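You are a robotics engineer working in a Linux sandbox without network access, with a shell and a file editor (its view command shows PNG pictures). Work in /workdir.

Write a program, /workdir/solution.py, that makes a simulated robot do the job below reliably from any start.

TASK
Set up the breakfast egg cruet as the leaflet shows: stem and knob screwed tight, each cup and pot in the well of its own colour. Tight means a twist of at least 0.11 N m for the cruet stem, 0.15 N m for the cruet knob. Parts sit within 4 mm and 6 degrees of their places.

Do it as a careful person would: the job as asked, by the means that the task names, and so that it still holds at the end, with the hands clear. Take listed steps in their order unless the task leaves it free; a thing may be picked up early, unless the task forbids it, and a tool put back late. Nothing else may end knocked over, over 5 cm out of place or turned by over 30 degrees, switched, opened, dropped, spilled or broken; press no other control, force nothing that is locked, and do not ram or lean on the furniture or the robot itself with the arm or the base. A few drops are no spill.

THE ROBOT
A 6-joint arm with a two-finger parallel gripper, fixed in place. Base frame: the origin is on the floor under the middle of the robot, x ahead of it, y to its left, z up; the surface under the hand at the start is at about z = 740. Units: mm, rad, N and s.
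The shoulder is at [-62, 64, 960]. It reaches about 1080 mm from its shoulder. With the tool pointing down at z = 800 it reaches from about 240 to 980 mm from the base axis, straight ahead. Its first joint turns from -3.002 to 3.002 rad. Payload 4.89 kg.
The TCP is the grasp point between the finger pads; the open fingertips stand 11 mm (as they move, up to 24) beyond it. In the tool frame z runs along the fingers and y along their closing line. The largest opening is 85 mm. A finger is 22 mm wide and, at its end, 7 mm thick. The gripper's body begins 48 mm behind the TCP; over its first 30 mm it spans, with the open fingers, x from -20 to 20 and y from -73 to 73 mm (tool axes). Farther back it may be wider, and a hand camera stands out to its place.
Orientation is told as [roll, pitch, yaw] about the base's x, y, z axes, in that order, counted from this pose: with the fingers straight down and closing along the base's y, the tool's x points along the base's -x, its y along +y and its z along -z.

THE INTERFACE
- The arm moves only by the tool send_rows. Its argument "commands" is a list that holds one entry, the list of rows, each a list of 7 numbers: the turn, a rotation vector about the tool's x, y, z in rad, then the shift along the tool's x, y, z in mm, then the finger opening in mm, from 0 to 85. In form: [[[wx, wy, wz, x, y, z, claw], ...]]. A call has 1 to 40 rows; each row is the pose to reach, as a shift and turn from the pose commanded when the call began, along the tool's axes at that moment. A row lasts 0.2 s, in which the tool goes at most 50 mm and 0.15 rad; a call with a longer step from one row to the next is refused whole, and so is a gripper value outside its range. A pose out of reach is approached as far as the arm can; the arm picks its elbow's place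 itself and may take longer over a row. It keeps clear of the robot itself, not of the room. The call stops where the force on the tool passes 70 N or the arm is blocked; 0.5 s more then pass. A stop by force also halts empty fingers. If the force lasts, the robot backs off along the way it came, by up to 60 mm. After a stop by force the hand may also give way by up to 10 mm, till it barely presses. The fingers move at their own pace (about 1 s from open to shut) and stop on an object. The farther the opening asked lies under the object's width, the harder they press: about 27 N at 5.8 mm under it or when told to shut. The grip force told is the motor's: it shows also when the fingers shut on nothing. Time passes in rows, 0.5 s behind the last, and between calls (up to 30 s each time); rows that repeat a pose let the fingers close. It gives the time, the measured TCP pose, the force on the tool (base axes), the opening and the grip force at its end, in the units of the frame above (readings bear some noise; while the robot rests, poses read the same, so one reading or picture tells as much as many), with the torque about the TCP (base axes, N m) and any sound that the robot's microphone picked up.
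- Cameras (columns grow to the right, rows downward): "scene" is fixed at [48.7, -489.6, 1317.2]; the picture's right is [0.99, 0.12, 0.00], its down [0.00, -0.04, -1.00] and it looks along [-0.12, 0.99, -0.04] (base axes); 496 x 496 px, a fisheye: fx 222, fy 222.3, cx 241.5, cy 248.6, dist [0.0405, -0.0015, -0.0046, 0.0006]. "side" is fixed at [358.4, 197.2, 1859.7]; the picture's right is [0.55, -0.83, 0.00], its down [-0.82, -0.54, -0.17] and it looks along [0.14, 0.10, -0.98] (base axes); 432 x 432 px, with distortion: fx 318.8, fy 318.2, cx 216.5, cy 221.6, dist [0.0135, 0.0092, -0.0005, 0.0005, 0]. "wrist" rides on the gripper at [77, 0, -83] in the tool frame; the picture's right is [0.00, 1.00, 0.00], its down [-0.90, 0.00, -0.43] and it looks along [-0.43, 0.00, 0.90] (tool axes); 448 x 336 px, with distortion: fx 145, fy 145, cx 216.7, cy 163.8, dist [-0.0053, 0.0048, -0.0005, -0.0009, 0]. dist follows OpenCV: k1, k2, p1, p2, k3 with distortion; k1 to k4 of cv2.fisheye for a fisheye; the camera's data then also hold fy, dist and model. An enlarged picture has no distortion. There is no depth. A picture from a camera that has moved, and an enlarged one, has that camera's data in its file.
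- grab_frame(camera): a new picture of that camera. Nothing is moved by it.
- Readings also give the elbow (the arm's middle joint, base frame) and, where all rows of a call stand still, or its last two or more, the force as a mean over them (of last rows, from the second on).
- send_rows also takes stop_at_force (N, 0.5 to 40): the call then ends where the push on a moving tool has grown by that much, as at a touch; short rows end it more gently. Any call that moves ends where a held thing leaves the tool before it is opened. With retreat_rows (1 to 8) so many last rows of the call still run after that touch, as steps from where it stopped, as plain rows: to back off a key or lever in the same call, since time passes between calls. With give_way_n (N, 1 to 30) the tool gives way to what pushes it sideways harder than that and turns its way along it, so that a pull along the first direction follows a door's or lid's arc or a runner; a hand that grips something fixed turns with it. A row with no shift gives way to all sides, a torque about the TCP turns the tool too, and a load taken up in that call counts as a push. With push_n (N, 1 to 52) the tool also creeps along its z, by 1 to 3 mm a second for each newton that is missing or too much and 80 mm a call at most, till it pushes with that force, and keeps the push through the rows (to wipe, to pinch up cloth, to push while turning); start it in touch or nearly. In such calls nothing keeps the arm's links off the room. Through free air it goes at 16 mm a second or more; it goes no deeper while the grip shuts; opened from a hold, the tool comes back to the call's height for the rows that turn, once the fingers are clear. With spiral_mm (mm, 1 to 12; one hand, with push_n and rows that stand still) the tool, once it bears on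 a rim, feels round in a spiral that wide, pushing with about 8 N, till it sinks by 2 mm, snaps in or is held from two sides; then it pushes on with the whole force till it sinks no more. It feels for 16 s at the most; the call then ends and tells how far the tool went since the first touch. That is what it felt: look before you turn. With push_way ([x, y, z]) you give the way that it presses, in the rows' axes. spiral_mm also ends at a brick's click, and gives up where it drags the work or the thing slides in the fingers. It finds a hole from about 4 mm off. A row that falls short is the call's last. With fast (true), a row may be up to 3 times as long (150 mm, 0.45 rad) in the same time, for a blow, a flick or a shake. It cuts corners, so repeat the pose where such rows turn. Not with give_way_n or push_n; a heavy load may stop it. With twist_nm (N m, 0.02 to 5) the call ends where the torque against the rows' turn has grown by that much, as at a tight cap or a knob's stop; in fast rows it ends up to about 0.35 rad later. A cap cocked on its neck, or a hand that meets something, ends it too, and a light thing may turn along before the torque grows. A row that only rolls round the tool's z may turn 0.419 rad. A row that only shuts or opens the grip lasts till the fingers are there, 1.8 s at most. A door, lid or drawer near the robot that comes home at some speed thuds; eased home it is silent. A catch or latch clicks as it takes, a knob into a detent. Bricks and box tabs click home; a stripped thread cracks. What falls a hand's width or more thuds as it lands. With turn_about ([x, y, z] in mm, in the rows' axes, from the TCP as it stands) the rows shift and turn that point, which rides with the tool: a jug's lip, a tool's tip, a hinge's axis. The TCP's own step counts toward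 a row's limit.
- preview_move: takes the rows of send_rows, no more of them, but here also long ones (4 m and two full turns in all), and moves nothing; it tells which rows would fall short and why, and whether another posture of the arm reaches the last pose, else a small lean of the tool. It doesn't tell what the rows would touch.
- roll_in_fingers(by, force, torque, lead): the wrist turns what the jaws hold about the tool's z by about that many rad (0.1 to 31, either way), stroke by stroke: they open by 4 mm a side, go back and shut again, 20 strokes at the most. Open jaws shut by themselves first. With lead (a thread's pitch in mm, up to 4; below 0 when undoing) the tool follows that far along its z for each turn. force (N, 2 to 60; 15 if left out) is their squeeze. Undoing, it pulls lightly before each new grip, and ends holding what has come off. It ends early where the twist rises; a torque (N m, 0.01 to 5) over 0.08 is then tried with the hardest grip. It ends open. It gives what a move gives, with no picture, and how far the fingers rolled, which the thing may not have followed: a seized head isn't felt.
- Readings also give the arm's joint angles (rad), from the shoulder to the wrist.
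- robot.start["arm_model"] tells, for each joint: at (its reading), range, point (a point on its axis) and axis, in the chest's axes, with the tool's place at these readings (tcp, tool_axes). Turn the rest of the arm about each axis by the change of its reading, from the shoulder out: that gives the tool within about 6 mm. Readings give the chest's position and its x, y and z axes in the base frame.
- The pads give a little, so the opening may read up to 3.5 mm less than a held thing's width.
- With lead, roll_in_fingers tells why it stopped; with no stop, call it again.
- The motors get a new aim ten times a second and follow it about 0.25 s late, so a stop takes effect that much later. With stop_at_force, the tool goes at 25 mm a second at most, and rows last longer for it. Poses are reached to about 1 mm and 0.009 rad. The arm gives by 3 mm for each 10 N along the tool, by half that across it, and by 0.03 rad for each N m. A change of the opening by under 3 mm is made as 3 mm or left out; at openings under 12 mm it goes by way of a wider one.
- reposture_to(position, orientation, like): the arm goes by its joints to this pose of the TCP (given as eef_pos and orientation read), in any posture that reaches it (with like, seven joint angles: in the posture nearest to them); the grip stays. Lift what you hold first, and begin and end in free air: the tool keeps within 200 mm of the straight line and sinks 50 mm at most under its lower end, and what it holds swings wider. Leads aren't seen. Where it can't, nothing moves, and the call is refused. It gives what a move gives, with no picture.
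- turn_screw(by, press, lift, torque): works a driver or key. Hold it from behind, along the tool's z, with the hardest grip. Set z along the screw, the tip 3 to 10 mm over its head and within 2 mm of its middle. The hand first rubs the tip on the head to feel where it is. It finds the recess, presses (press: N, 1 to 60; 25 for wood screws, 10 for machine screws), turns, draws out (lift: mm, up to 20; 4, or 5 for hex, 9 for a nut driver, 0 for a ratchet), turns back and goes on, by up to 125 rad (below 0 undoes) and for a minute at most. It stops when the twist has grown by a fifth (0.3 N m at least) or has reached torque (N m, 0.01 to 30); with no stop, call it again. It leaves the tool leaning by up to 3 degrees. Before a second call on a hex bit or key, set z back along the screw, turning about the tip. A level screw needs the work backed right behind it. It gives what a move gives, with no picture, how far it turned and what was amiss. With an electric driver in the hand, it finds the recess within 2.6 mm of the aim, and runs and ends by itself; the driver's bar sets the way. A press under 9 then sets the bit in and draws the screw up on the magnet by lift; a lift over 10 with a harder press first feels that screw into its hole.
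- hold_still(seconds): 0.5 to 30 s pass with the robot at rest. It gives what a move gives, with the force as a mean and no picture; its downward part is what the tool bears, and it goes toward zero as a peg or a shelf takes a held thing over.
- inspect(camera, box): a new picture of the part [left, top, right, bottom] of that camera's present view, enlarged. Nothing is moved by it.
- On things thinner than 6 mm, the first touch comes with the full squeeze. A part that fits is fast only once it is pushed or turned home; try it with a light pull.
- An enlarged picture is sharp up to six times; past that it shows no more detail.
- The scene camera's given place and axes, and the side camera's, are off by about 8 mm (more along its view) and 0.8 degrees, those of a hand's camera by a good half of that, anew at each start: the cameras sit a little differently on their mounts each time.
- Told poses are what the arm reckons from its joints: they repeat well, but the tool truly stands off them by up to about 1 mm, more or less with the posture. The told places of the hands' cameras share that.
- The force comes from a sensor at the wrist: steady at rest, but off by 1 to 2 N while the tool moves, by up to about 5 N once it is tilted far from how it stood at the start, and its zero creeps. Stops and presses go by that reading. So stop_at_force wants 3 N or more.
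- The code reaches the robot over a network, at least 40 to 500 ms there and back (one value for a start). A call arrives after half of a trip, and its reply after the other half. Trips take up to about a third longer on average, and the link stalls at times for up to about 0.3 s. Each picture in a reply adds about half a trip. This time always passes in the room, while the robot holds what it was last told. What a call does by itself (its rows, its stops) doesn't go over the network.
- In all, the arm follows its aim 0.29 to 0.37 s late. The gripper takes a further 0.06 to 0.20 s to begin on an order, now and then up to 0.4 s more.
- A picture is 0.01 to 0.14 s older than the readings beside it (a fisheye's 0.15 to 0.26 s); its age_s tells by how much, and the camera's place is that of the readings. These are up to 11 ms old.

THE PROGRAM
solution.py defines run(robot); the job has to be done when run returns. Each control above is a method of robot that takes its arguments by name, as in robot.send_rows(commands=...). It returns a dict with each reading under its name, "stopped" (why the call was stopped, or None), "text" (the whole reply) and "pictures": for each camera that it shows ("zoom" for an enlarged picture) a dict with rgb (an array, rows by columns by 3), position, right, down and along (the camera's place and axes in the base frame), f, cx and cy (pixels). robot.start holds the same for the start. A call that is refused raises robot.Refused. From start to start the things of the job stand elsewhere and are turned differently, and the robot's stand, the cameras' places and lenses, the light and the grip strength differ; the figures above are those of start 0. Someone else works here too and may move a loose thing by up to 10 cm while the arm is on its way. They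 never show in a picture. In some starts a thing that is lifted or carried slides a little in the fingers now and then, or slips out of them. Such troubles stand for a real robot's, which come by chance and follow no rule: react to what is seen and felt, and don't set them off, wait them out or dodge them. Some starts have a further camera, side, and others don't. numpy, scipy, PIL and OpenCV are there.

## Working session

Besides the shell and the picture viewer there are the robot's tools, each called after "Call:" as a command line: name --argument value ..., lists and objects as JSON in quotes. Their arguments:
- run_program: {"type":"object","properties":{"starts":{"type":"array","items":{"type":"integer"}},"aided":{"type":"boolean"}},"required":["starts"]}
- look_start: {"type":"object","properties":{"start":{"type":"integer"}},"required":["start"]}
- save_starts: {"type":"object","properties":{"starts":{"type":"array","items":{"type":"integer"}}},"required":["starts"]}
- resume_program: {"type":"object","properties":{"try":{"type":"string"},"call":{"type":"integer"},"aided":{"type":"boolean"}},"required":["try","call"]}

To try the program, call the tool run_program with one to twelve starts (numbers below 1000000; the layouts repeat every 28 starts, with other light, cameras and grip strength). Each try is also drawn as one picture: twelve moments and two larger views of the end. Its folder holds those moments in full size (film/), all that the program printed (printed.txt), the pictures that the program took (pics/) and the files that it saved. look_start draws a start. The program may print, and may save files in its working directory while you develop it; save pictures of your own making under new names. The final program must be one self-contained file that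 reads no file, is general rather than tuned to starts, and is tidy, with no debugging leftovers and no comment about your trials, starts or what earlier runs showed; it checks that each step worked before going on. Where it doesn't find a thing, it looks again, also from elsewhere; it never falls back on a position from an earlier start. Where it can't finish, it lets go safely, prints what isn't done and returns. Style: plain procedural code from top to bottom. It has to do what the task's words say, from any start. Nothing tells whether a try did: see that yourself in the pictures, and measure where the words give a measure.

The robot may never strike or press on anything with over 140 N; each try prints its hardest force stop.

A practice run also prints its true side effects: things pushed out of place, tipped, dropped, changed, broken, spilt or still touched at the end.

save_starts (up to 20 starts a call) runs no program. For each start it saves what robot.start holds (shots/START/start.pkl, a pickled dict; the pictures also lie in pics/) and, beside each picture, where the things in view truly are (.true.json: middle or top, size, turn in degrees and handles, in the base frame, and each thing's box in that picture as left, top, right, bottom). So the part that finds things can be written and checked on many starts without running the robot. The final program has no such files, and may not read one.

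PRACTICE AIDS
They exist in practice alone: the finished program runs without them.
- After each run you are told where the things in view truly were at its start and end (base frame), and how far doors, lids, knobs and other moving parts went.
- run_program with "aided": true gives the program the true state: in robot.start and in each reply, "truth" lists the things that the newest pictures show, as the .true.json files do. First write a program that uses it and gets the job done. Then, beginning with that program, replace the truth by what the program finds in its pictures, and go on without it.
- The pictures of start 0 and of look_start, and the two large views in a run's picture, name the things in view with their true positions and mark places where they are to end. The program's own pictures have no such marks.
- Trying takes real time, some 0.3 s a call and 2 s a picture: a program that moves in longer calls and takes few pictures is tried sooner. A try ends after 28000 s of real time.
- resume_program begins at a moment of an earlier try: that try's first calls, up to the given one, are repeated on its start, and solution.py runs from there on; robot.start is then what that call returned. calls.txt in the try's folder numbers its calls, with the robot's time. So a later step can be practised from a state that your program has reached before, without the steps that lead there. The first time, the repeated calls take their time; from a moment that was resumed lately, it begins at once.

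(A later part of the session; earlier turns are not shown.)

```bash
cd /workdir && wc -l src/*.py && cat src/a_head.py && cat src/b_vision.py
```

```text
   70 src/a_head.py
  282 src/b_vision.py
  247 src/c_arm.py
  263 src/d_scene.py
  495 src/e_task.py
 1357 total
"""Sets up the egg cruet in the leaflet's order: stem, spoon ring, knob, cups, pots, eggs, spoons.

All seeing is done with the hand camera, which is first calibrated on the base's painted wells.
Things are found by fitting their outlines to the edges in pictures. Units: mm, rad, N.
"""
from functools import lru_cache
from itertools import permutations, product
from types import SimpleNamespace as Record

import cv2
import numpy as np
from scipy.optimize import least_squares
from scipy.spatial.transform import Rotation

TABLE = 740.0
UP = np.array([0.0, 0.0, 1.0])
LEVEL = np.eye(3)
SHOULDER = np.array([60.0, 0.0, 960.0])

# Sizes of the cruet. A profile lists (radius, height) from a part's foot to its top.
DECK = 18.0
WELL_FLOOR = 10.0
CUP_WELLS = [(58, -50), (58, 50), (-58, 50), (-58, -50)]
POT_WELLS = [(-116, 0), (116, 0)]
RING_HOLES = [(34, 0), (0, 34), (-34, 0), (0, -34)]
RACK_HOLES = [(-81, 0), (-27, 0), (27, 0), (81, 0)]
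PROFILES = {
    "stem": [(0, 0), (14, 0), (14, 4.5), (8, 13.5), (6.8, 60), (11, 64), (11, 90), (3, 90), (3, 119.5), (0, 119.5)],
    "ring": [(0, 0), (43, 0), (43, 7.5), (12, 7.5), (12, 19.5), (0, 19.5)],
    "knob": [(0, 0), (9.2, 0), (8, 8), (13, 12), (13, 24), (12, 26), (6, 30), (0, 30)],
    "cup": [(0, 0), (17, 0), (17, 8), (11, 14), (11, 16), (19, 23), (23.5, 30), (25, 36), (25, 46), (0, 46)],
    "pot": [(0, 0), (16, 0), (16, 53.6), (9, 60), (0, 60)],
    "egg": [(0, 0), (7, 0), (13, 4), (18, 10), (20.7, 17), (21.5, 24), (20.5, 32), (17.5, 41), (13, 49),
            (7, 54), (0, 55.5)],
    "spoon": [(0, 0), (3.5, 0), (3.5, 70), (6.5, 70), (6.5, 80.5), (3, 86), (0, 86)],
}
# Where a part shows its own colour: between two heights, at a share of its radius.
SKINS = {"stem": (10, 85, 0.5), "ring": (6, 7, 0.8), "knob": (14, 26, 0.7), "cup": (36, 45, 0.5),
         "pot": (5, 30, 0.9), "egg": (18, 42, 0.7), "spoon": (5, 65, 0.5)}
# The tilt (rad) of a part that has fallen over; the ring can only lean on something.
FALLEN = {"stem": 1.6, "ring": 0.37, "knob": 1.57, "cup": 1.31, "pot": 1.57, "egg": 1.68, "spoon": 1.52}
# A colour is (brightness against the picture, red against green, blue against green); see colour_at.
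COLOURS = {"red": (-0.35, 0.76, -0.16), "yellow": (-0.2, 0.13, -0.85), "green": (-0.3, -0.45, -0.46),
           "blue": (-0.27, -0.53, 0.42), "white": (0.08, 0.01, -0.04), "black": (-0.42, -0.12, 0.1),
           "steel": (-0.1, 0.0, 0.0), "wood": (-0.15, 0.33, -0.51), "shell": (0.05, 0.24, -0.32)}
# The parts in the leaflet's order; the spoons, which stand in a rack, come after them.
PARTS = [("stem", "steel"), ("ring", "wood"), ("knob", "white"), ("cup", "red"), ("cup", "yellow"), ("cup", "green"),
         ("cup", "blue"), ("pot", "white"), ("pot", "black")] + [("egg", "shell")] * 4
# How a part is held: at this height over its foot, where it has this width.
GRIPS = {"stem": (69, 22), "ring": (15, 24), "knob": (17, 26), "cup": (38, 50), "pot": (33, 32), "egg": (20, 42),
         "spoon": (99, 5)}
# Heights over a part's final place: where it enters its seat, and where it is let go or screwing begins.
# A spoon slides the last bit by itself, since the knob leaves the fingers no room to open farther down.
SEATS = {"stem": (12, 4), "ring": (30, 0), "knob": (10, 6.6), "cup": (8, 0), "pot": (8, 0), "egg": (12, 4), "spoon": (70, 8)}
# A part that the hand holds with more lean than this (rad) is first stood down and taken afresh.
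MOST_LEAN = {"stem": 0.03, "knob": 0.03, "ring": 0.6}
# The threaded parts, and the twist (N m) that they are given: well over what the task asks for.
THREADED = ("stem", "knob")
TWIST = 0.26
# The hand's leans and yaws that are tried. A part that is not round fits its seat at every so many of these yaws.
LEANS = np.radians(sorted(range(-52, 53, 4), key=abs))
YAWS = 48
YAW_STEPS = {"ring": YAWS // 4, "spoon": YAWS}
# Furniture as blocks: (middle along its x, half length, half width, margin, height). A wall stands behind the leaflet.
BLOCKS = {
    "base": [(0, 99, 39, 46, DECK), (0, 0, 0, 3, 30)],
    "tray": [(0, 54, 54, 16, 18)],
    "rack": [(0, 105, 16, 0, 84), (-103, 2, 30, 0, 84), (103, 2, 30, 0, 84), (0, 105, 30, 0, 6)],
    "leaflet": [(95 + 9.1 * k, 95 - 9.1 * k, 212, 0, 33 * (k + 1)) for k in range(8)] + [(290, 100, 2000, 0, 2000)],
}


# ---------------------------------------------------------------- geometry

def unit(v):
    return v / np.maximum(np.linalg.norm(v, axis=-1, keepdims=True), 1e-9)


def turn(rotvec):
    return Rotation.from_rotvec(rotvec).as_matrix()


def heading(angle):
    return np.stack([np.cos(angle), np.sin(angle), np.zeros_like(angle, dtype=float)], -1)


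def bearing(v):
    return np.arctan2(v[..., 1], v[..., 0])


def wrap(angle, period=2 * np.pi):
    return (angle + period / 2) % period - period / 2


def span(a, b):
    """Horizontal distance."""
    return np.linalg.norm((a - b)[..., :2], axis=-1)


def thing_at(kind, place, axes=LEVEL):
    return Record(kind=kind, name=kind, place=np.array(place, float), axes=axes, score=0.0, done=False)


def on(thing, x, y, z):
    """A point of the thing's own frame."""
    return thing.place + thing.axes @ np.array([x, y, z], float)


def middle_of(part):
    return on(part, 0, 0, PROFILES[part.kind][-1][1] / 2)


def tilt_of(part):
    return np.arccos(min(1.0, part.axes[2, 2]))


def grid(centre, radius, step):
    """Level points round a centre."""
    ticks = np.arange(-(radius // step), radius // step + 1) * step
    x, y = [m.ravel() for m in np.meshgrid(ticks, ticks)]
    return centre + np.column_stack([x, y, 0 * x])[np.hypot(x, y) <= radius]


# ---------------------------------------------------------------- outlines
# An outline is an array of rows (point, tangent) in a thing's own frame.

def circle(centre, radius, spacing):
    out = heading(np.linspace(0, 2 * np.pi, max(12, int(2 * np.pi * radius / spacing)), endpoint=False))
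    return np.hstack([np.asarray(centre, float) + radius * out, np.cross(UP, out)])


def polygon(corners, spacing):
    corners = np.array(corners, float)
    runs = np.roll(corners, -1, 0) - corners
    ends = np.cumsum(np.linalg.norm(runs, axis=1))
    marks = np.arange(spacing / 2, ends[-1], spacing)
    side = np.searchsorted(ends, marks)
    tangents = unit(runs[side])
    return np.hstack([corners[side] + runs[side] - (ends[side] - marks)[:, None] * tangents, tangents])


def slab(half_x, half_y, corner, height, spacing):
    """The top edge of a board with round corners."""
    out = heading(np.add.outer(np.arange(4) * np.pi / 2, np.linspace(0.01, 1.56, 7)).ravel())
    return polygon(np.sign(out) * [half_x - corner, half_y - corner, 0] + corner * out + height * UP, spacing)


def hidden_by(profile, points, eye):
    """Which points a body of revolution, standing at the origin, hides from the eye."""
    radii, heights = np.array(profile[1:-1], float).T
    trail = points[:, None] + unit(eye - points)[:, None] * np.geomspace(1.5, 150, 40)[:, None]
    room = np.interp(trail[..., 2], heights + 1e-3 * np.arange(len(heights)), radii, left=-1, right=-1)
    return (np.hypot(trail[..., 0], trail[..., 1]) < room - 0.35).any(1)


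def revolved(profile, eye, spacing):
    """The silhouette and the creases of a body of revolution that stands at the origin."""
    corners = np.array(profile, float)
    runs = np.diff(corners, axis=0)
    normals = unit(runs[:, ::-1] * [1, -1])
    distance = max(np.hypot(eye[0], eye[1]), 1e-6)
    rows = []
    for start, run, (nr, nz) in zip(corners, runs, normals):
        cosine = (nr * start[0] + nz * (start[1] - eye[2])) / (nr * distance) if nr > 1e-6 else 2
        if abs(cosine) < 1:
            count = max(1, int(np.linalg.norm(run) / spacing))
            along = start + (np.arange(count)[:, None] + 0.5) / count * run
            for out in heading(bearing(eye) + np.arccos(cosine) * np.array([1, -1])):
                tangent = np.tile(unit(run[0] * out + run[1] * UP), (count, 1))
                rows.append(np.hstack([along[:, :1] * out + along[:, 1:] * UP, tangent]))
    for (radius, height), below, above in zip(corners[1:-1], normals[:-1], normals[1:]):
        ring = circle([0, 0, height], radius, spacing)
        out = np.cross(ring[:, 3:], UP)
        faces = [((eye - ring[:, :3]) * (n[0] * out + n[1] * UP)).sum(1) > 0 for n in (below, above)]
        convex = below[0] * above[1] - below[1] * above[0] > 0
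        sharp = below @ above < 0.85
        rows.append(ring[(faces[0] & faces[1] & sharp) | ((faces[0] ^ faces[1]) & convex)])
    return np.vstack(rows)


def bowl(eye, spacing):
    """The rim of a spoon's bowl, which is half an ellipsoid, and the silhouette of its back."""
    middle, size = np.array([0, -2.5, 100]), np.array([11, 5, 16])
    ring = heading(np.linspace(0, 2 * np.pi, 32, endpoint=False))[:, :2]
    across = np.linalg.svd([(eye - middle) / size])[2][1:]
    back = polygon(middle + size * (ring @ across), spacing)
    return np.vstack([polygon(middle + size * (ring @ LEVEL[::2]), spacing), back[back[:, 1] > -1]])


def outline_of(kind, eye, spacing):
    """The edges of a thing that an eye at this place of the thing's frame can see."""
    wells = [circle([*at, DECK], 24.6, spacing) for at in CUP_WELLS]
    wells += [circle([*at, DECK], 22.6, spacing) for at in POT_WELLS]
    if kind == "wells":
        return np.vstack(wells)
    if kind == "base":
        return np.vstack(wells + [slab(145, 85, 46, DECK, 2 * spacing)])
    if kind == "tray":
        dents = [circle([x, y, 18], 20, spacing) for x in (-38, 38) for y in (-38, 38)]
        return np.vstack(dents + [slab(70, 70, 16, 18, spacing)])
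    if kind == "rack":
        foot = slab(105, 30, 1, 4, spacing)
        return np.vstack([slab(105, 15.5, 1, 84, spacing), foot[(foot[:, 1] * eye[1] > 0) | (abs(eye[1]) < 0.3 * eye[2])]])
    if kind == "leaflet":
        return polygon([(0, -211, 0), (0, 211, 0), (146, 211, 263), (146, -211, 263)], spacing)
    if kind == "holes":
        rows = np.vstack([circle([*at, 8], 4.6, spacing / 2) for at in RING_HOLES] + [circle([0, 0, 8], 43, spacing)])
        return rows[~hidden_by(PROFILES["ring"], rows[:, :3], eye)]
    if kind == "head":
        rows = outline_of("spoon", eye, spacing)
        return rows[rows[:, 2] > 69]
    rows = revolved(PROFILES[kind], eye, spacing)
    if kind == "cup" and eye[2] > 46:
        rows = np.vstack([rows, circle([0, 0, 46], 22.5, spacing)])
    if kind == "spoon":
        rows = np.vstack([rows, bowl(eye, spacing)])
    return rows[~hidden_by(PROFILES[kind], rows[:, :3], eye)]


@lru_cache(maxsize=4000)
def rough_outline(kind, way):
    """About sixty outline points, as seen from a direction."""
    rows = outline_of(kind, 350 * unit(np.array(way, float)), 2.0)
    return rows[::max(1, len(rows) // (60 if kind in PROFILES else 120))].astype(np.float32)


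# ---------------------------------------------------------------- pictures

def mount(view, correction):
    """Puts the view's camera at its told place, corrected by (shift, turn) in its own axes."""
    view.eye = view.told_eye + view.told_axes @ correction[:3]
    view.axes = view.told_axes @ turn(correction[3:])
    return view


def project(view, points):
    q = (points - view.eye) @ view.axes
    return q[..., :2] / np.maximum(q[..., 2:], 1.0) * view.f + view.centre


def flatten(view, points, tangents):
    """Picture places of outline points, and the outline's unit normals there."""
    uv = project(view, points)
    return uv, unit(project(view, points + 0.2 * tangents) - uv)[:, ::-1] * [1, -1]


def sample(image, uv):
    flat = uv.reshape(-1, 2).astype(np.float32)
    count = len(flat)
    flat = np.concatenate([flat, np.zeros((1024 - count % 1024, 2), np.float32)]).reshape(-1, 1024, 2)
    values = cv2.remap(image, flat, None, cv2.INTER_LINEAR)
    return values.reshape(-1, *image.shape[2:])[:count].reshape(uv.shape[:-1] + image.shape[2:])


def shows(view, points):
    """Which points are in the picture and not behind a finger."""
    return sample(view.free, project(view, points)) > 250


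def edge_map(view, blur):
    """Per pixel: (cos, sin) of twice an edge's direction, times its clearness, and 1 where the view is free."""
    image = cv2.GaussianBlur(view.rgb.astype(np.float32), (0, 0), blur)
    dx, dy = cv2.Sobel(image, -1, 1, 0) / 8, cv2.Sobel(image, -1, 0, 1) / 8
    xx, xy, yy = (dx * dx).sum(2), (dx * dy).sum(2), (dy * dy).sum(2)
    level = xx + yy + 20 * np.percentile(xx + yy, 25) + (0.015 * image.mean() / blur) ** 2 * 3
    free = (view.free > 250).astype(np.float32)
    return np.dstack([(xx - yy) / level * free, 2 * xy / level * free, free])


def match(view, edges, kind, places, axes):
    """For each place: how well the thing's outline lies on edges (-1 to 1), and the share of it in view."""
    scores, shares = np.zeros(len(places)), np.zeros(len(places))
    ways = np.rint(unit(view.eye - places) @ axes * 5).astype(int)
    codes = (ways + 5) @ [121, 11, 1]
    size = np.array(view.free.shape[::-1]) / 2
    codes[(np.abs(project(view, places) - size) > size * (1.2 if kind in PROFILES else 2)).any(1)] = -1
    for code in np.unique(codes[codes >= 0]):
        group = np.flatnonzero(codes == code)
        rows = rough_outline(kind, tuple(ways[group[0]]))
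        points, tangents = rows[:, :3] @ axes.T, rows[:, 3:] @ axes.T
        nx, ny = flatten(view, places[group].mean(0) + points, tangents)[1].T.astype(np.float32)
        q = ((places[group] - view.eye) @ view.axes).astype(np.float32)[:, None] + (points @ view.axes).astype(np.float32)
        found = sample(edges, q[..., :2] * (view.f / np.maximum(q[..., 2:], 1.0)) + view.centre.astype(np.float32))
        seen = found[..., 2].sum(1)
        scores[group] = (found[..., 0] @ (nx * nx - ny * ny) + found[..., 1] @ (2 * nx * ny)) / np.maximum(seen, 1)
        shares[group] = seen / len(rows)
    return scores, shares


def visible_outline(view, thing, others):
    """Points and tangents of the thing's outline that neither the fingers nor other parts hide."""
    eye = (view.eye - thing.place) @ thing.axes
    rows = outline_of(thing.kind, eye, max(1.0, 3 * np.linalg.norm(eye) / view.f))
    points, tangents = thing.place + rows[:, :3] @ thing.axes.T, rows[:, 3:] @ thing.axes.T
    keep = shows(view, points)
    for other in others:
        if other.kind in PROFILES and 0 < np.linalg.norm(other.place - thing.place) < 250:
            local, eye = (points - other.place) @ other.axes, (view.eye - other.place) @ other.axes
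            keep &= ~hidden_by([(r + 1, h) for r, h in PROFILES[other.kind]], local, eye)
    return points[keep], tangents[keep]


def nearest_edges(view, uv, normals, reach):
    """Signed distance (pixels) along each normal to the best edge nearby, and that edge's weight."""
    image = cv2.GaussianBlur(view.rgb.astype(np.float32), (0, 0), 0.9)
    steps = np.arange(-np.ceil(reach) - 2, np.ceil(reach) + 2.1, 0.25)
    along = normals[:, ::-1] * [1, -1]
    lines = sum(sample(image, (uv + k * along)[:, None] + steps[:, None] * normals[:, None]) for k in (-1, 0, 1)) / 3
    slopes, steps = np.linalg.norm(lines[:, 4:] - lines[:, :-4], axis=2), steps[2:-2]
    peaks = (slopes >= np.roll(slopes, 1, 1)) & (slopes >= np.roll(slopes, -1, 1)) & (np.abs(steps) <= reach)
    merit = peaks * np.sqrt(slopes) * np.exp(-(steps / reach) ** 2)
    best = merit.argmax(1)
    top = slopes[np.arange(len(uv)), best] * (merit.max(1) > 0)
    crest = np.clip(slopes - 0.7 * top[:, None], 0, None) * (np.abs(steps - steps[best, None]) < 1.3)
    return crest @ steps / (crest.sum(1) + 1e-9), top ** 2 / (top ** 2 + (0.04 * image.mean() + 1) ** 2)


def refine(views, thing, spread, others=(), frame=LEVEL, reach=3.0):
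    """A copy of the thing, moved so that its outline lies on the edges; its score is the share that does.

    The spread is the room to move: shifts along the frame's axes, then turns about them.
    """
    thing = Record(**vars(thing))
    spread, moved = np.array(spread, float), np.zeros(6)
    for shrink in (1.0, 0.7, 0.5, 0.35, 0.25):
        slopes, offsets, weights, widths = [], [], [], []
        for view in views:
            points, tangents = visible_outline(view, thing, others)
            if len(points) < 8:
                continue
            uv, normals = flatten(view, points, tangents)
            pixels = max(2.0, shrink * reach * view.f / np.linalg.norm(thing.place - view.eye))
            offset, weight = nearest_edges(view, uv, normals, pixels)
            motions = list(frame.T) + [np.cross(axis, points - thing.place) for axis in frame.T]
            slopes.append(np.column_stack([((project(view, points + 1e-3 * m) - uv) * normals).sum(1) * 1e3
                                           for m in motions]) * spread)
            offsets.append(offset)
            weights.append(weight)
            widths.append(np.full(len(uv), pixels / 3))
        if not slopes:
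            thing.score = 0.0
            return thing
        slopes, offsets, weights, widths = map(np.concatenate, (slopes, offsets, weights, widths))
        step = np.zeros(6)
        for _ in range(6):
            trust = weights / (1 + ((offsets - slopes @ step) / widths) ** 2) ** 2 * 0.3
            step = np.linalg.solve(slopes.T * trust @ slopes + np.eye(6), slopes.T * trust @ offsets - moved)
        moved += step
        thing.place = thing.place + frame @ (step * spread)[:3]
        thing.axes = turn(frame @ (step * spread)[3:]) @ thing.axes
    thing.score = np.mean(weights * (np.abs(offsets - slopes @ step) < 1.2))
    return thing
```

```bash
cd /workdir && cat src/c_arm.py && cat src/d_scene.py
```

```text
# ---------------------------------------------------------------- the arm's shape and reach
# A pose is (x, y, z, yaw, lean): the closing line stays level, the fingers lean towards heading(yaw).
# The yaw is not wrapped, so that it tells how far the wrist is wound.

def tool_axes(poses):
    ahead, sin, cos = heading(poses[..., 3]), np.sin(poses[..., 4:]), np.cos(poses[..., 4:])
    return np.stack([-cos * ahead - sin * UP, np.cross(UP, ahead), sin * ahead - cos * UP], -1)


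def shifted(poses, shift):
    return np.concatenate([poses[..., :3] + shift, poses[..., 3:]], -1)


def backed(poses, distance):
    """The poses drawn back, halfway between upward and along the fingers."""
    return shifted(poses, distance * unit(UP - tool_axes(poses)[..., 2]))


def fingertip(gap):
    """How far the fingertips stand beyond the TCP."""
    return np.interp(gap, [0, 32, 43, 50, 65, 85], [24.5, 23.8, 22.7, 21.5, 18, 11])


def posture(poses):
    """Whether the arm can take the poses, how far its wrist is wound, and points along its links."""
    axes = tool_axes(poses)
    hand = poses[..., :3] - 242 * axes[..., 2]
    swing = bearing(hand - SHOULDER) - np.arcsin(np.minimum(1, 134 / span(hand, SHOULDER)))
    left = heading(swing + np.pi / 2)
    link = unit(np.cross(axes[..., 2], left))
    wrist = hand - 100 * link - 127 * left
    ahead, above = ((wrist - SHOULDER) * heading(swing)).sum(-1), wrist[..., 2] - SHOULDER[2]
    stretch = np.hypot(ahead, above)
    nod = np.arctan2(ahead, above) - np.arccos(np.clip((425 ** 2 + stretch ** 2 - 392 ** 2) / (850 * stretch), -1, 1))
    elbow = SHOULDER + 425 * (np.sin(nod)[..., None] * heading(swing) + np.cos(nod)[..., None] * UP) + 7 * left
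    rough = swing - poses[..., 3]
    wound = rough + wrap(np.arctan2((link * axes[..., 1]).sum(-1), -(link * axes[..., 0]).sum(-1)) - rough)
    possible = (stretch < 806) & (np.abs(wound) < 3.0) & (nod > 0.17 * np.abs(swing) - 0.36) & (span(poses[..., :3], SHOULDER) > 290)
    links = [hand, hand - 100 * link, wrist, 0.75 * wrist + 0.25 * elbow, (wrist + elbow) / 2]
    return Record(possible=possible, wound=wound, links=np.stack(links, -2))


def within_reach(pose, inward=0.0):
    """The nearest possible pose on the line to the shoulder, after a step inward."""
    steps = np.array(sorted(np.arange(-400, 301, 10), key=abs))[:, None] - inward
    poses = shifted(np.tile(pose, (len(steps), 1)), steps * heading(bearing(pose[:3] - SHOULDER)))
    return poses[posture(poses).possible.argmax()]


def hand_balls(gap):
    """The gripper as balls (x, y, z, radius) in the tool's frame."""
    tip, half = fingertip(gap), gap / 2
    balls = [(0, 0, -78, 31), (0, 0, -110, 40), (0, 0, -150, 40), (0, 0, -195, 40), (-36, 0, -90, 25),
             (84, 0, -96, 22), (55, 0, -110, 12)]
    for x, y in product((-1, 1), (-1, 1)):
        balls += [(7 * x, y * (half + 3.75), tip - depth, 4.5) for depth in (4.5, 13, 23, 34)]
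        balls += [(0, y * (half + 8), tip - 22 + 10 * x, 7.5), (9 * x, y * (half + 10), tip - 46, 11),
                  (9 * x, y * (half + 22), tip - 46, 11), (9 * x, y * (half / 2 + 40), tip - 68, 11),
                  (9 * x, y * 58, tip - 90, 12)]
    return np.array(balls, float)


def blocks_of(thing):
    """Upright blocks that hold the thing: (x, y, yaw, half length, half width, margin, top)."""
    if thing.kind in PROFILES:
        lying = np.hypot(*thing.axes[:2, 2])
        corners = PROFILES[thing.kind][1:-1] + [(11, 116)] * (thing.kind == "spoon")
        corners = [(r, h) for k, (r, h) in enumerate(corners) if lying > 0.2 or all(r > above for above, _ in corners[k + 1:])]
        return [(*on(thing, 0, 0, h)[:2], 0, 0, 0, r, on(thing, 0, 0, h)[2] + r * lying) for r, h in corners]
    return [(*on(thing, x, 0, 0)[:2], bearing(thing.axes[:, 0]), *size, thing.place[2] + top)
            for x, *size, top in BLOCKS[thing.kind]]


def clearance(job, poses, gap, spare=(), loaded=False):
    """For each pose: the least distance of arm, hand and load from the table and all things but the spared."""
    balls = hand_balls(gap)
    if loaded and job.held:
        rims = np.vstack([circle([0, 0, h], r, 99)[:, :3] for r, h in PROFILES[job.held.kind][1:-1]])
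        balls = np.vstack([balls, np.c_[job.hold.place + rims @ job.hold.axes.T, np.zeros(len(rims))]])
    centres = poses[:, None, :3] + balls[:, :3] @ tool_axes(poses).transpose(0, 2, 1)
    centres = np.concatenate([centres, posture(poses).links], 1)
    radii = np.r_[balls[:, 3], 55, 55, 55, 45, 45]
    room = centres[..., 2] - TABLE
    for thing in job.things:
        if thing is job.held or any(thing is other for other in spare):
            continue
        for x, y, yaw, length, width, margin, top in blocks_of(thing):
            local = np.abs((centres[..., :2] - [x, y]) @ np.array([[np.cos(yaw), -np.sin(yaw)], [np.sin(yaw), np.cos(yaw)]]))
            beside = np.hypot(np.maximum(local[..., 0] - length, 0), np.maximum(local[..., 1] - width, 0)) - margin
            over = centres[..., 2] - top
            room = np.minimum(room, np.where((beside > 0) & (over > 0), np.hypot(beside, over), np.maximum(beside, over)))
    return (room - radii).min(1)


# ---------------------------------------------------------------- moving

class Stuck(Exception):
    """A step that could not be done."""


def read(job, reply):
    """Takes over a reply's readings; a held part goes with the hand."""
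    job.axes = Rotation.from_euler("xyz", reply["orientation"]).as_matrix() @ np.diag([-1.0, 1.0, -1.0])
    rough = reply["joint angles"][0] - reply["joint angles"][-1]
    yaw = rough + wrap(bearing(job.axes[:, 1]) - np.pi / 2 - rough)
    job.pose = np.r_[reply["eef_pos"], yaw, np.arctan2(job.axes[:, 2] @ heading(yaw), -job.axes[2, 2])]
    job.gap, job.stopped, job.force = reply["finger_gap"], reply["stopped"], np.array(reply["wrist_force"], float)
    if job.held:
        job.held.place, job.held.axes = job.pose[:3] + job.axes @ job.hold.place, job.axes @ job.hold.axes


def holding(job):
    """Whether a part is in the fingers; one that has left them counts as lost about where that was."""
    if job.held and job.stopped:
        set_opening(job, 0)
    if job.held and job.gap < 0.8 * GRIPS[job.held.kind][1] - 1.5:
        note("LOST", title(job.held), job.gap, job.pose)
        job.held.lost, job.held = True, None
    return job.held is not None


def follow(job, poses, **options):
    """Sends the hand along the poses with the present opening; False where a call was stopped."""
    for first in range(0, len(poses), 20):
        batch = np.asarray(poses[first:first + 20])
        rows = np.c_[Rotation.from_matrix(job.axes.T @ tool_axes(batch)).as_rotvec(),
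                     (batch[:, :3] - job.pose[:3]) @ job.axes, np.full(len(batch), job.opening)]
        read(job, job.robot.send_rows(commands=[rows.tolist()], **options))
        if job.stopped or np.linalg.norm(job.pose[:3] - batch[-1, :3]) > 15:
            return False
    return True


def line(start, end, step=35.0, swing=False):
    """Poses after the start up to the end: straight, or swinging round the shoulder."""
    def polar(pose):
        return np.r_[span(pose[:3], SHOULDER), bearing(pose[:3] - SHOULDER), pose[2:]]

    count = max(1.15 * np.linalg.norm(end[:3] - start[:3]) / step, 290 * np.linalg.norm(end[3:] - start[3:]) / step)
    shares = np.linspace(0, 1, int(count) + 2)[1:, None]
    if not swing:
        return start + shares * (end - start)
    path = polar(start) + shares * (polar(end) - polar(start))
    return np.c_[(SHOULDER + path[:, :1] * heading(path[:, 1]))[:, :2], path[:, 2:]]


def settle(job, goal):
    """Takes out what is left between the hand and a pose close by."""
    for _ in range(2):
        if np.abs((goal - job.pose) * [1, 1, 1, 70, 70]).max() > 0.3:
            follow(job, [*line(job.pose, goal), goal])


def raised(pose, height):
    """The pose taken straight up towards the height, as far as the arm can."""
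    poses = shifted(np.tile(pose, (15, 1)), np.linspace(0, height - pose[2], 15)[:, None] * UP)
    return poses[np.r_[posture(poses[1:]).possible, False].argmin()]


def route(job, goal, spare):
    """A clear path to the goal: straight if it is near, else up, over and down."""
    tightest = clearance(job, np.array([job.pose, goal]), job.opening, spare, True).min()
    lowest = TABLE + 85 + (job.pose[2] - job.held.place[2] if job.held else 25)
    ways = [[job.pose, goal]] * bool(np.abs((goal - job.pose) * [1, 1, 0.2, 100, 100]).max() < 30)
    for rise, inward in product((0, 30, 60, 100, 150, 220), (0, 70, 160)):
        height = max(job.pose[2], goal[2], lowest) + rise
        up, down = [[raised(p, height), within_reach(np.r_[p[:2], height, p[3:]], inward)] for p in (job.pose, goal)]
        ways.append([job.pose, *up, *down[::-1], goal])
    best = -np.inf, None
    for way in ways:
        legs = [(a, b, k == 2) for k, (a, b) in enumerate(zip(way, way[1:])) if k == len(way) - 2 or np.abs(b - a).max() > 1e-3]
        paths = [line(a, b, 12.0, swing) for a, b, swing in legs]
        rooms = np.array([clearance(job, path, job.opening, spare, True).min() for path in paths])
        slack = (rooms - [18 if swing else min(18, tightest - 1) for _, _, swing in legs]).min()
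        if slack > best[0] and rooms.min() > min(4, tightest - 2) and posture(np.vstack(paths)).possible[2:].all():
            best = slack, legs
        if best[0] >= 0:
            break
    if best[1] is None:
        raise Stuck("there is no clear way for the arm")
    return [pose for a, b, swing in best[1] for pose in (*line(a, b, swing=swing), b)] + [goal]


def travel(job, goal, spare=()):
    """Goes through free air to the goal; gives up early if a held part is lost."""
    for _ in range(4):
        follow(job, route(job, goal, spare))
        if job.held and not holding(job):
            return
        if np.abs((goal - job.pose) * [1, 1, 1, 200, 200]).max() < 8:
            return
    raise Stuck("the arm does not get where it should")


def feel(job, goal, step, force=4.0):
    """Creeps straight to the goal; True where it touches something on the way."""
    return not follow(job, line(job.pose, goal, step), stop_at_force=force)


def set_opening(job, opening):
    job.opening = float(opening)
    read(job, job.robot.send_rows(commands=[[[0.0] * 6 + [job.opening]] * 2]))


# ---------------------------------------------------------------- taking pictures

def lens_of(job, picture):
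    """The hand camera of an unenlarged picture, in the tool's frame."""
    view = make_view(job, picture)
    return Record(eye=(view.eye - job.pose[:3]) @ job.axes, axes=job.axes.T @ view.axes, f=view.f, centre=view.centre)


def blank(view, points):
    cv2.fillConvexPoly(view.free, cv2.convexHull(np.clip(project(view, points), -2e4, 2e4).astype(np.int32)), 0)


def make_view(job, picture):
    """A hand camera picture with its camera, and a mask of what the gripper leaves free."""
    left, _, right = np.linalg.svd(np.column_stack([picture["right"], picture["down"], picture["along"]]))
    view = Record(rgb=picture["rgb"], f=float(picture["f"]), centre=np.array([picture["cx"], picture["cy"]], float),
                  told_eye=np.array(picture["position"], float), told_axes=left @ right)
    mount(view, job.correction)
    view.free = np.zeros(view.rgb.shape[:2], np.uint8)
    view.free[3:-3, 3:-3] = 255
    half, tip = job.gap / 2, fingertip(job.gap)
    blocks = [product((-38, 38), (-45, 45), (-47, -70))]
    for side in (-1, 1):
        blocks.append(product((-12, 12), (side * half, side * (half + 15)), (tip + 1, tip - 40)))
        blocks.append(product((-20, 20), (side * half, side * (half + 50)), (tip - 36, -70)))
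    for corners in blocks:
        blank(view, job.pose[:3] + np.array(list(corners), float) @ job.axes.T)
    return view


def look(job, box=(0, 0, 448, 336)):
    return make_view(job, job.robot.inspect(camera="wrist", box=[int(n) for n in box])["pictures"]["zoom"])


def close_up(job, points, margin):
    """An enlarged picture of the points and a margin (mm) round them."""
    view = Record(eye=job.pose[:3] + job.axes @ job.lens.eye, axes=job.axes @ job.lens.axes, f=job.lens.f, centre=job.lens.centre)
    uv = np.clip(project(view, (np.array(points)[:, None] + margin * np.vstack([LEVEL, -LEVEL])).reshape(-1, 3)), 0, [448, 336])
    half = np.array([4, 3]) * np.clip((np.ptp(uv, axis=0) / [8, 6]).max(), 9.5, 56)
    centre = np.clip((uv.min(0) + uv.max(0)) / 2, half, [448, 336] - half)
    return look(job, np.r_[centre - half, centre + half])


# ---------------------------------------------------------------- finding things

def rate(views, kind, places, turns, blur, best_of):
    """For each turn and place: the mean match of the thing's outline in the views that show it best."""
    best = np.zeros((best_of + 1, len(turns), len(places)), np.float32)
    for view in views:
        edges = edge_map(view, blur)
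        for k, axes in enumerate(turns):
            scores, shares = match(view, edges, kind, places, axes)
            best[0, k] = scores * np.minimum(1, shares / 0.7)
        best.sort(axis=0)
    return best[1:].mean(0)


def busy(views, places, within):
    """The places that have a clear edge nearby in most of the views that show them."""
    votes, count = np.zeros(len(places)), np.zeros(len(places))
    for view in views:
        edges = edge_map(view, 1.0)
        gaps = cv2.distanceTransform((np.hypot(edges[..., 0], edges[..., 1]) < 0.8).astype(np.uint8), cv2.DIST_L2, 3)
        shown = shows(view, places)
        count += shown
        votes += shown & (sample(gaps, project(view, places)) * ((places - view.eye) @ view.axes[:, 2]) < within * view.f)
    return places[votes > 0.7 * count]


def yaws(start, stop, step):
    return [turn(angle * UP) for angle in np.arange(start, stop, step)]


def search(views, kind, places, turns, blur=1.0, best_of=1):
    """The thing at the best of these places and turns."""
    scores = rate(views, kind, places, turns, blur, best_of)
    k, i = np.unravel_index(scores.argmax(), scores.shape)
    thing = thing_at(kind, places[i], turns[k])
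    thing.score = scores[k, i]
    return thing


def halved(view):
    return Record(**{**vars(view), "rgb": cv2.pyrDown(view.rgb), "free": cv2.pyrDown(view.free),
                     "f": view.f / 2, "centre": view.centre / 2})


def find_board(views, kind, places, turns, best_of):
    """A large thing that stands on the table: searched roughly, then finely, then fitted."""
    thing = search([halved(view) for view in views], kind, busy(views, places, 40 if kind != "rack" else 20), turns, 1.3, best_of)
    yaw = bearing(thing.axes[:, 0])
    thing = search(views, kind, grid(thing.place, 16, 2), yaws(yaw - 0.08, yaw + 0.09, 0.016), 1.2, best_of)
    return refine(views, thing, [4, 4, 0, 0, 0, 0.03])


def calibrate(views, base):
    """The hand camera's true mounting, from the painted wells as they show in views from many poses."""
    outline = outline_of("wells", None, 4.0)
    seen = []
    for view in views:
        wells = search([view], "wells", grid(base.place, 20, 2), [base.axes], 2.0)
        for spread in ([4, 4, 4, 0, 0, 0.02], [2, 2, 4, 0.02, 0.02, 0.02]):
            wells = refine([view], wells, spread)
        points = wells.place + outline[:, :3] @ wells.axes.T
        uv, normals = flatten(view, points, outline[:, 3:] @ wells.axes.T)
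        offsets, weights = nearest_edges(view, uv, normals, 2.0)
        seen.append((view, uv + offsets[:, None] * normals, normals, weights * shows(view, points)))

    def misfit(x):
        points = base.place + [x[6], x[7], 0] + outline[:, :3] @ (turn(x[8] * UP) @ base.axes).T
        misses = [((project(mount(view, x[:6]), points) - edges) * normals).sum(1) * weights
                  for view, edges, normals, weights in seen]
        return np.concatenate(misses + [x[:3] / 8, x[3:6] / 0.016])

    x = np.zeros(9)
    for width in (5.0, 0.5):
        x = least_squares(misfit, x, loss="cauchy", f_scale=width, x_scale=[1, 1, 1, .01, .01, .01, 1, 1, .01]).x
    fitted = thing_at("base", base.place + [x[6], x[7], 0], turn(x[8] * UP) @ base.axes)
    return x[:6], fitted, np.median(np.abs(misfit(x)))


def colour_at(view, points):
    """Brightness against the whole picture, then red and blue against green."""
    red, green, blue = np.log(np.median(sample(view.rgb, project(view, points)), axis=0) + 8.0)
    tint = np.array([red - green, blue - green])
    brightness = (red + green + blue) / 3 - np.log(np.median(view.rgb[::4, ::4]) + 8.0)
    return np.r_[0.4 * brightness, tint / np.hypot(0.8, np.linalg.norm(tint))]


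def colour_of(views, part):
    """The part's colour in the views that show most of its side."""
    radii, heights = np.array(PROFILES[part.kind][1:-1], float).T
    low, high, share = SKINS[part.kind]
    levels = np.linspace(low, high, 6)[:, None, None]
    out = heading(np.linspace(0, 2 * np.pi, 24, endpoint=False))
    skin = (np.interp(levels, heights, radii) * share * out + levels * UP).reshape(-1, 3)
    colours = []
    for view in sorted(views, key=lambda view: abs(unit(view.eye - part.place) @ part.axes[:, 2])):
        facing = np.cos(bearing(skin) - bearing((view.eye - part.place) @ part.axes)) > 0.5
        points = part.place + skin[facing] @ part.axes.T
        if shows(view, points).mean() > 0.6:
            colours.append(colour_at(view, points[shows(view, points)]))
    return np.median(colours[:5], axis=0) if colours else np.full(3, 9.0)


def candidates(views, kind, places, count):
    """The most likely things of a kind that stand at these places, fitted and with their colours."""
    scores, found = rate(views, kind, places, [LEVEL], 1.0, min(3, len(views)))[0], []
    while len(found) < count and len(places) and scores.max() > 0.1:
        thing = refine(views, thing_at(kind, places[scores.argmax()]), [3, 3, 0, 0, 0, 0])
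        thing.score, thing.tint = (thing.score + scores.max()) / 2, colour_of(views, thing)
        found.append(thing)
        scores[span(places, places[scores.argmax()]) < 20] = -1
    return found


def likeness(candidate, part):
    return candidate.score - 0.8 * max(0.0, np.linalg.norm(candidate.tint - COLOURS[part.colour]) - 0.15)


def vacant(places, things, margin):
    """The places that lie at least a margin away from all the things."""
    for x, y, yaw, length, width, radius, _ in [block for thing in things for block in blocks_of(thing)]:
        local = np.abs((places - [x, y, 0]) @ turn(yaw * UP))
        places = places[np.hypot(np.maximum(local[:, 0] - length, 0), np.maximum(local[:, 1] - width, 0)) > radius + margin]
    return places


def identify(job, views, parts, places):
    """Finds these parts at the places, the clearest first; returns those that it did not find."""
    job.things = [thing for thing in job.things if all(thing is not part for part in parts)]
    places = busy(views, vacant(places, job.things, 5), 25)
    offers = []
    for kind in {part.kind for part in parts}:
        wanted = [part for part in parts if part.kind == kind]
        offers += [(likeness(found, part), found, part) for found in candidates(views, kind, places, len(wanted) + 6) for part in wanted]
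    for merit, found, part in sorted(offers, key=lambda offer: -offer[0]):
        room = max(r for r, _ in PROFILES[part.kind]) - 4
        if merit > 0.35 and all(thing is not part for thing in job.things) and len(vacant(found.place[None], job.things, room)):
            part.place, part.axes, part.score = found.place, found.axes, merit
            job.things.append(part)
    return [part for part in parts if all(thing is not part for thing in job.things)]


def fit_freely(job, views, part, guess):
    """A guess at the part's pose, fitted in all its freedoms and rated."""
    found = guess
    for reach in (6.0, 3.0):
        found = refine(views, found, [3, 3, 3, 0.1, 0.1, 0.1], others(job, part), reach=reach)
    found.tint = colour_of(views, found)
    shown = np.mean([shows(view, np.array([found.place, middle_of(found)])) for view in views])
    twins = [other for other in job.parts if other is not part and np.linalg.norm(middle_of(other) - middle_of(found)) < 18]
    found.score = likeness(found, part) * min(1.0, shown + 0.3) * (not twins)
    return found


def guess_poses(views, kind, places, tilt):
    """The likeliest poses of a part at this tilt that rests at the places, on the table or on a board."""
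    radii, heights = np.array(PROFILES[kind]).T
    lift = (radii * np.sin(tilt) - heights * np.cos(tilt)).max()
    places = np.vstack([places + (lift + level) * UP for level in (0, DECK)])
    step = 7 / max(heights.max() * np.sin(tilt), 1.0)
    turns = [spin @ turn([0, tilt, 0]) @ turn(np.pi / 2 * UP) for spin in yaws(0, 2 * np.pi, step)]
    scores = rate([halved(view) for view in views], kind, places, turns, 1.0, min(3, len(views)))
    best, guesses = scores.max(0), []
    for _ in range(6):
        i = best.argmax()
        nearby = np.vstack([grid(places[i] + rise * UP, 4, 2) for rise in (-6, 0, 6)])
        spins = [spin @ turns[scores[:, i].argmax()] for spin in yaws(-step / 2, step / 2 + 0.01, step / 4)]
        guesses.append(search(views, kind, nearby, spins, 1.3, min(3, len(views))))
        best[span(places, places[i]) < 12] = -1
    return guesses


def mask(views, board):
    """Takes a board, and what lies behind it, out of the views."""
    for view in views:
        rows = outline_of(board.kind, (view.eye - board.place) @ board.axes, 10.0)
        blank(view, board.place + rows[:, :3] @ board.axes.T)


def table_places(centre, radius, step):
    """Places on the table round a centre, as far as the arm can get to them."""
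    places = grid(np.r_[centre[:2], TABLE], radius, step)
    return places[np.abs(span(places, SHOULDER) - 730) < 420]


def station(job, azimuth, radius, lean):
    """Two pictures of the table from high above."""
    travel(job, within_reach(np.r_[(radius * heading(azimuth))[:2], 1150, azimuth, lean]))
    return [look(job, box) for box in ((0, 0, 250, 188), (198, 0, 448, 188))]


def overview(job, twist=0.0):
    """Pictures of the whole table; a twist takes them from other places."""
    stations = ((-0.55, 480, 0.15), (-0.55, 760, 0.2), (-0.2, 760, 0.2), (0.2, 760, 0.2), (0.55, 760, 0.2),
                (0.55, 480, 0.15), (0, 480, 0.25))
    azimuth = bearing(job.base.place) + twist
    return [view for side, radius, lean in stations for view in station(job, azimuth + side, radius - 150 * abs(twist), lean)]


def find_base(job):
    """Finds the base, calibrates the hand camera on it and reads the colours of its wells."""
    start = bearing(job.pose[:3])
    for side in (0, -0.7, 0.7, 0, -1.4, 1.4):
        wide = station(job, np.clip(start + side, -1.5, 1.5), 480, 0.25)
        places = table_places(np.zeros(3), 950, 9)
        base = find_board(wide, "base", places[np.abs(bearing(places) - job.pose[3]) < 1.1], yaws(0, np.pi, 0.08), 1)
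        if base.score < 0.5:
            continue
        job.things, views = [base], []
        for twist, height, left in ((0, 1000, 0), (0, 1040, 200), (1.6, 1000, 0), (1.6, 860, 0), (0, 860, 0),
                                    (-1.6, 860, 0), (-1.6, 1000, 0), (0, 1040, -200)):
            yaw = bearing(base.place) + twist
            travel(job, within_reach(np.r_[(base.place + turn(yaw * UP) @ [40, left, 0])[:2], height, yaw, 0]))
            views.append(look(job, (92 - 0.35 * left, 0, 342 - 0.35 * left, 188)))
        travel(job, within_reach(np.r_[job.pose[:2], 1150, job.pose[3:]]))
        correction, base, misfit = calibrate(views + [view for view in wide if shows(view, base.place)], base)
        base = refine([mount(view, correction) for view in views], base, [3, 3, 0, 0, 0, 0.03])
        note("base", base, misfit, correction)
        if misfit < 0.4 and base.score > 0.7:
            job.correction, job.base, job.things = correction, base, [base]
            for kind, wells in (("cup", CUP_WELLS), ("pot", POT_WELLS)):
                seen = [colour_at(views[0], circle(on(base, *well, WELL_FLOOR), 8, 3)[:, :3]) for well in wells]
                orders = permutations(colour for other, colour in PARTS if other == kind)
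                order = min(orders, key=lambda order: np.square(np.subtract(seen, [COLOURS[c] for c in order])).sum())
                job.wells.update(zip(order, wells))
            return
    raise Stuck("the cruet base was not found")


def find_furniture(job, views):
    """Adds the leaflet, the spoon rack and the egg tray to the known things; False if one of them is unclear."""
    job.things, azimuth = [job.base], bearing(job.base.place)
    for kind, turns in (("leaflet", yaws(azimuth - 0.8, azimuth + 0.8, 0.05)), ("rack", yaws(0, np.pi, 0.1)),
                        ("tray", yaws(0, np.pi / 2, 0.13))):
        board = find_board(views, kind, vacant(table_places(job.base.place, 620, 10), job.things, 20), turns, 3)
        note("board", board)
        if board.score < 0.4:
            return False
        job.things.append(board)
        if kind == "rack":
            job.rack = board
        if kind != "tray":
            mask(views, board)
    return True


def survey(job):
    """Finds everything on the table; a part that stays unseen is looked for again when its turn comes."""
    find_base(job)
    views = []
    for twist in (0.0, 0.2, -0.2):
        views += overview(job, twist)
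        if find_furniture(job, views):
            break
    else:
        raise Stuck("the leaflet, the spoon rack or the egg tray was not found")
    identify(job, views, [part for part in job.parts if part.kind != "spoon"], table_places(job.base.place, 750, 3))
    if job.rack.axes[:, 1] @ (job.rack.place - SHOULDER) < 0:
        job.rack.axes = turn(np.pi * UP) @ job.rack.axes
    for spoon, hole in zip([part for part in job.parts if part.kind == "spoon"], RACK_HOLES):
        spoon.place, spoon.axes, spoon.stand = on(job.rack, *hole, 14), job.rack.axes, job.rack
        job.things.append(spoon)
```

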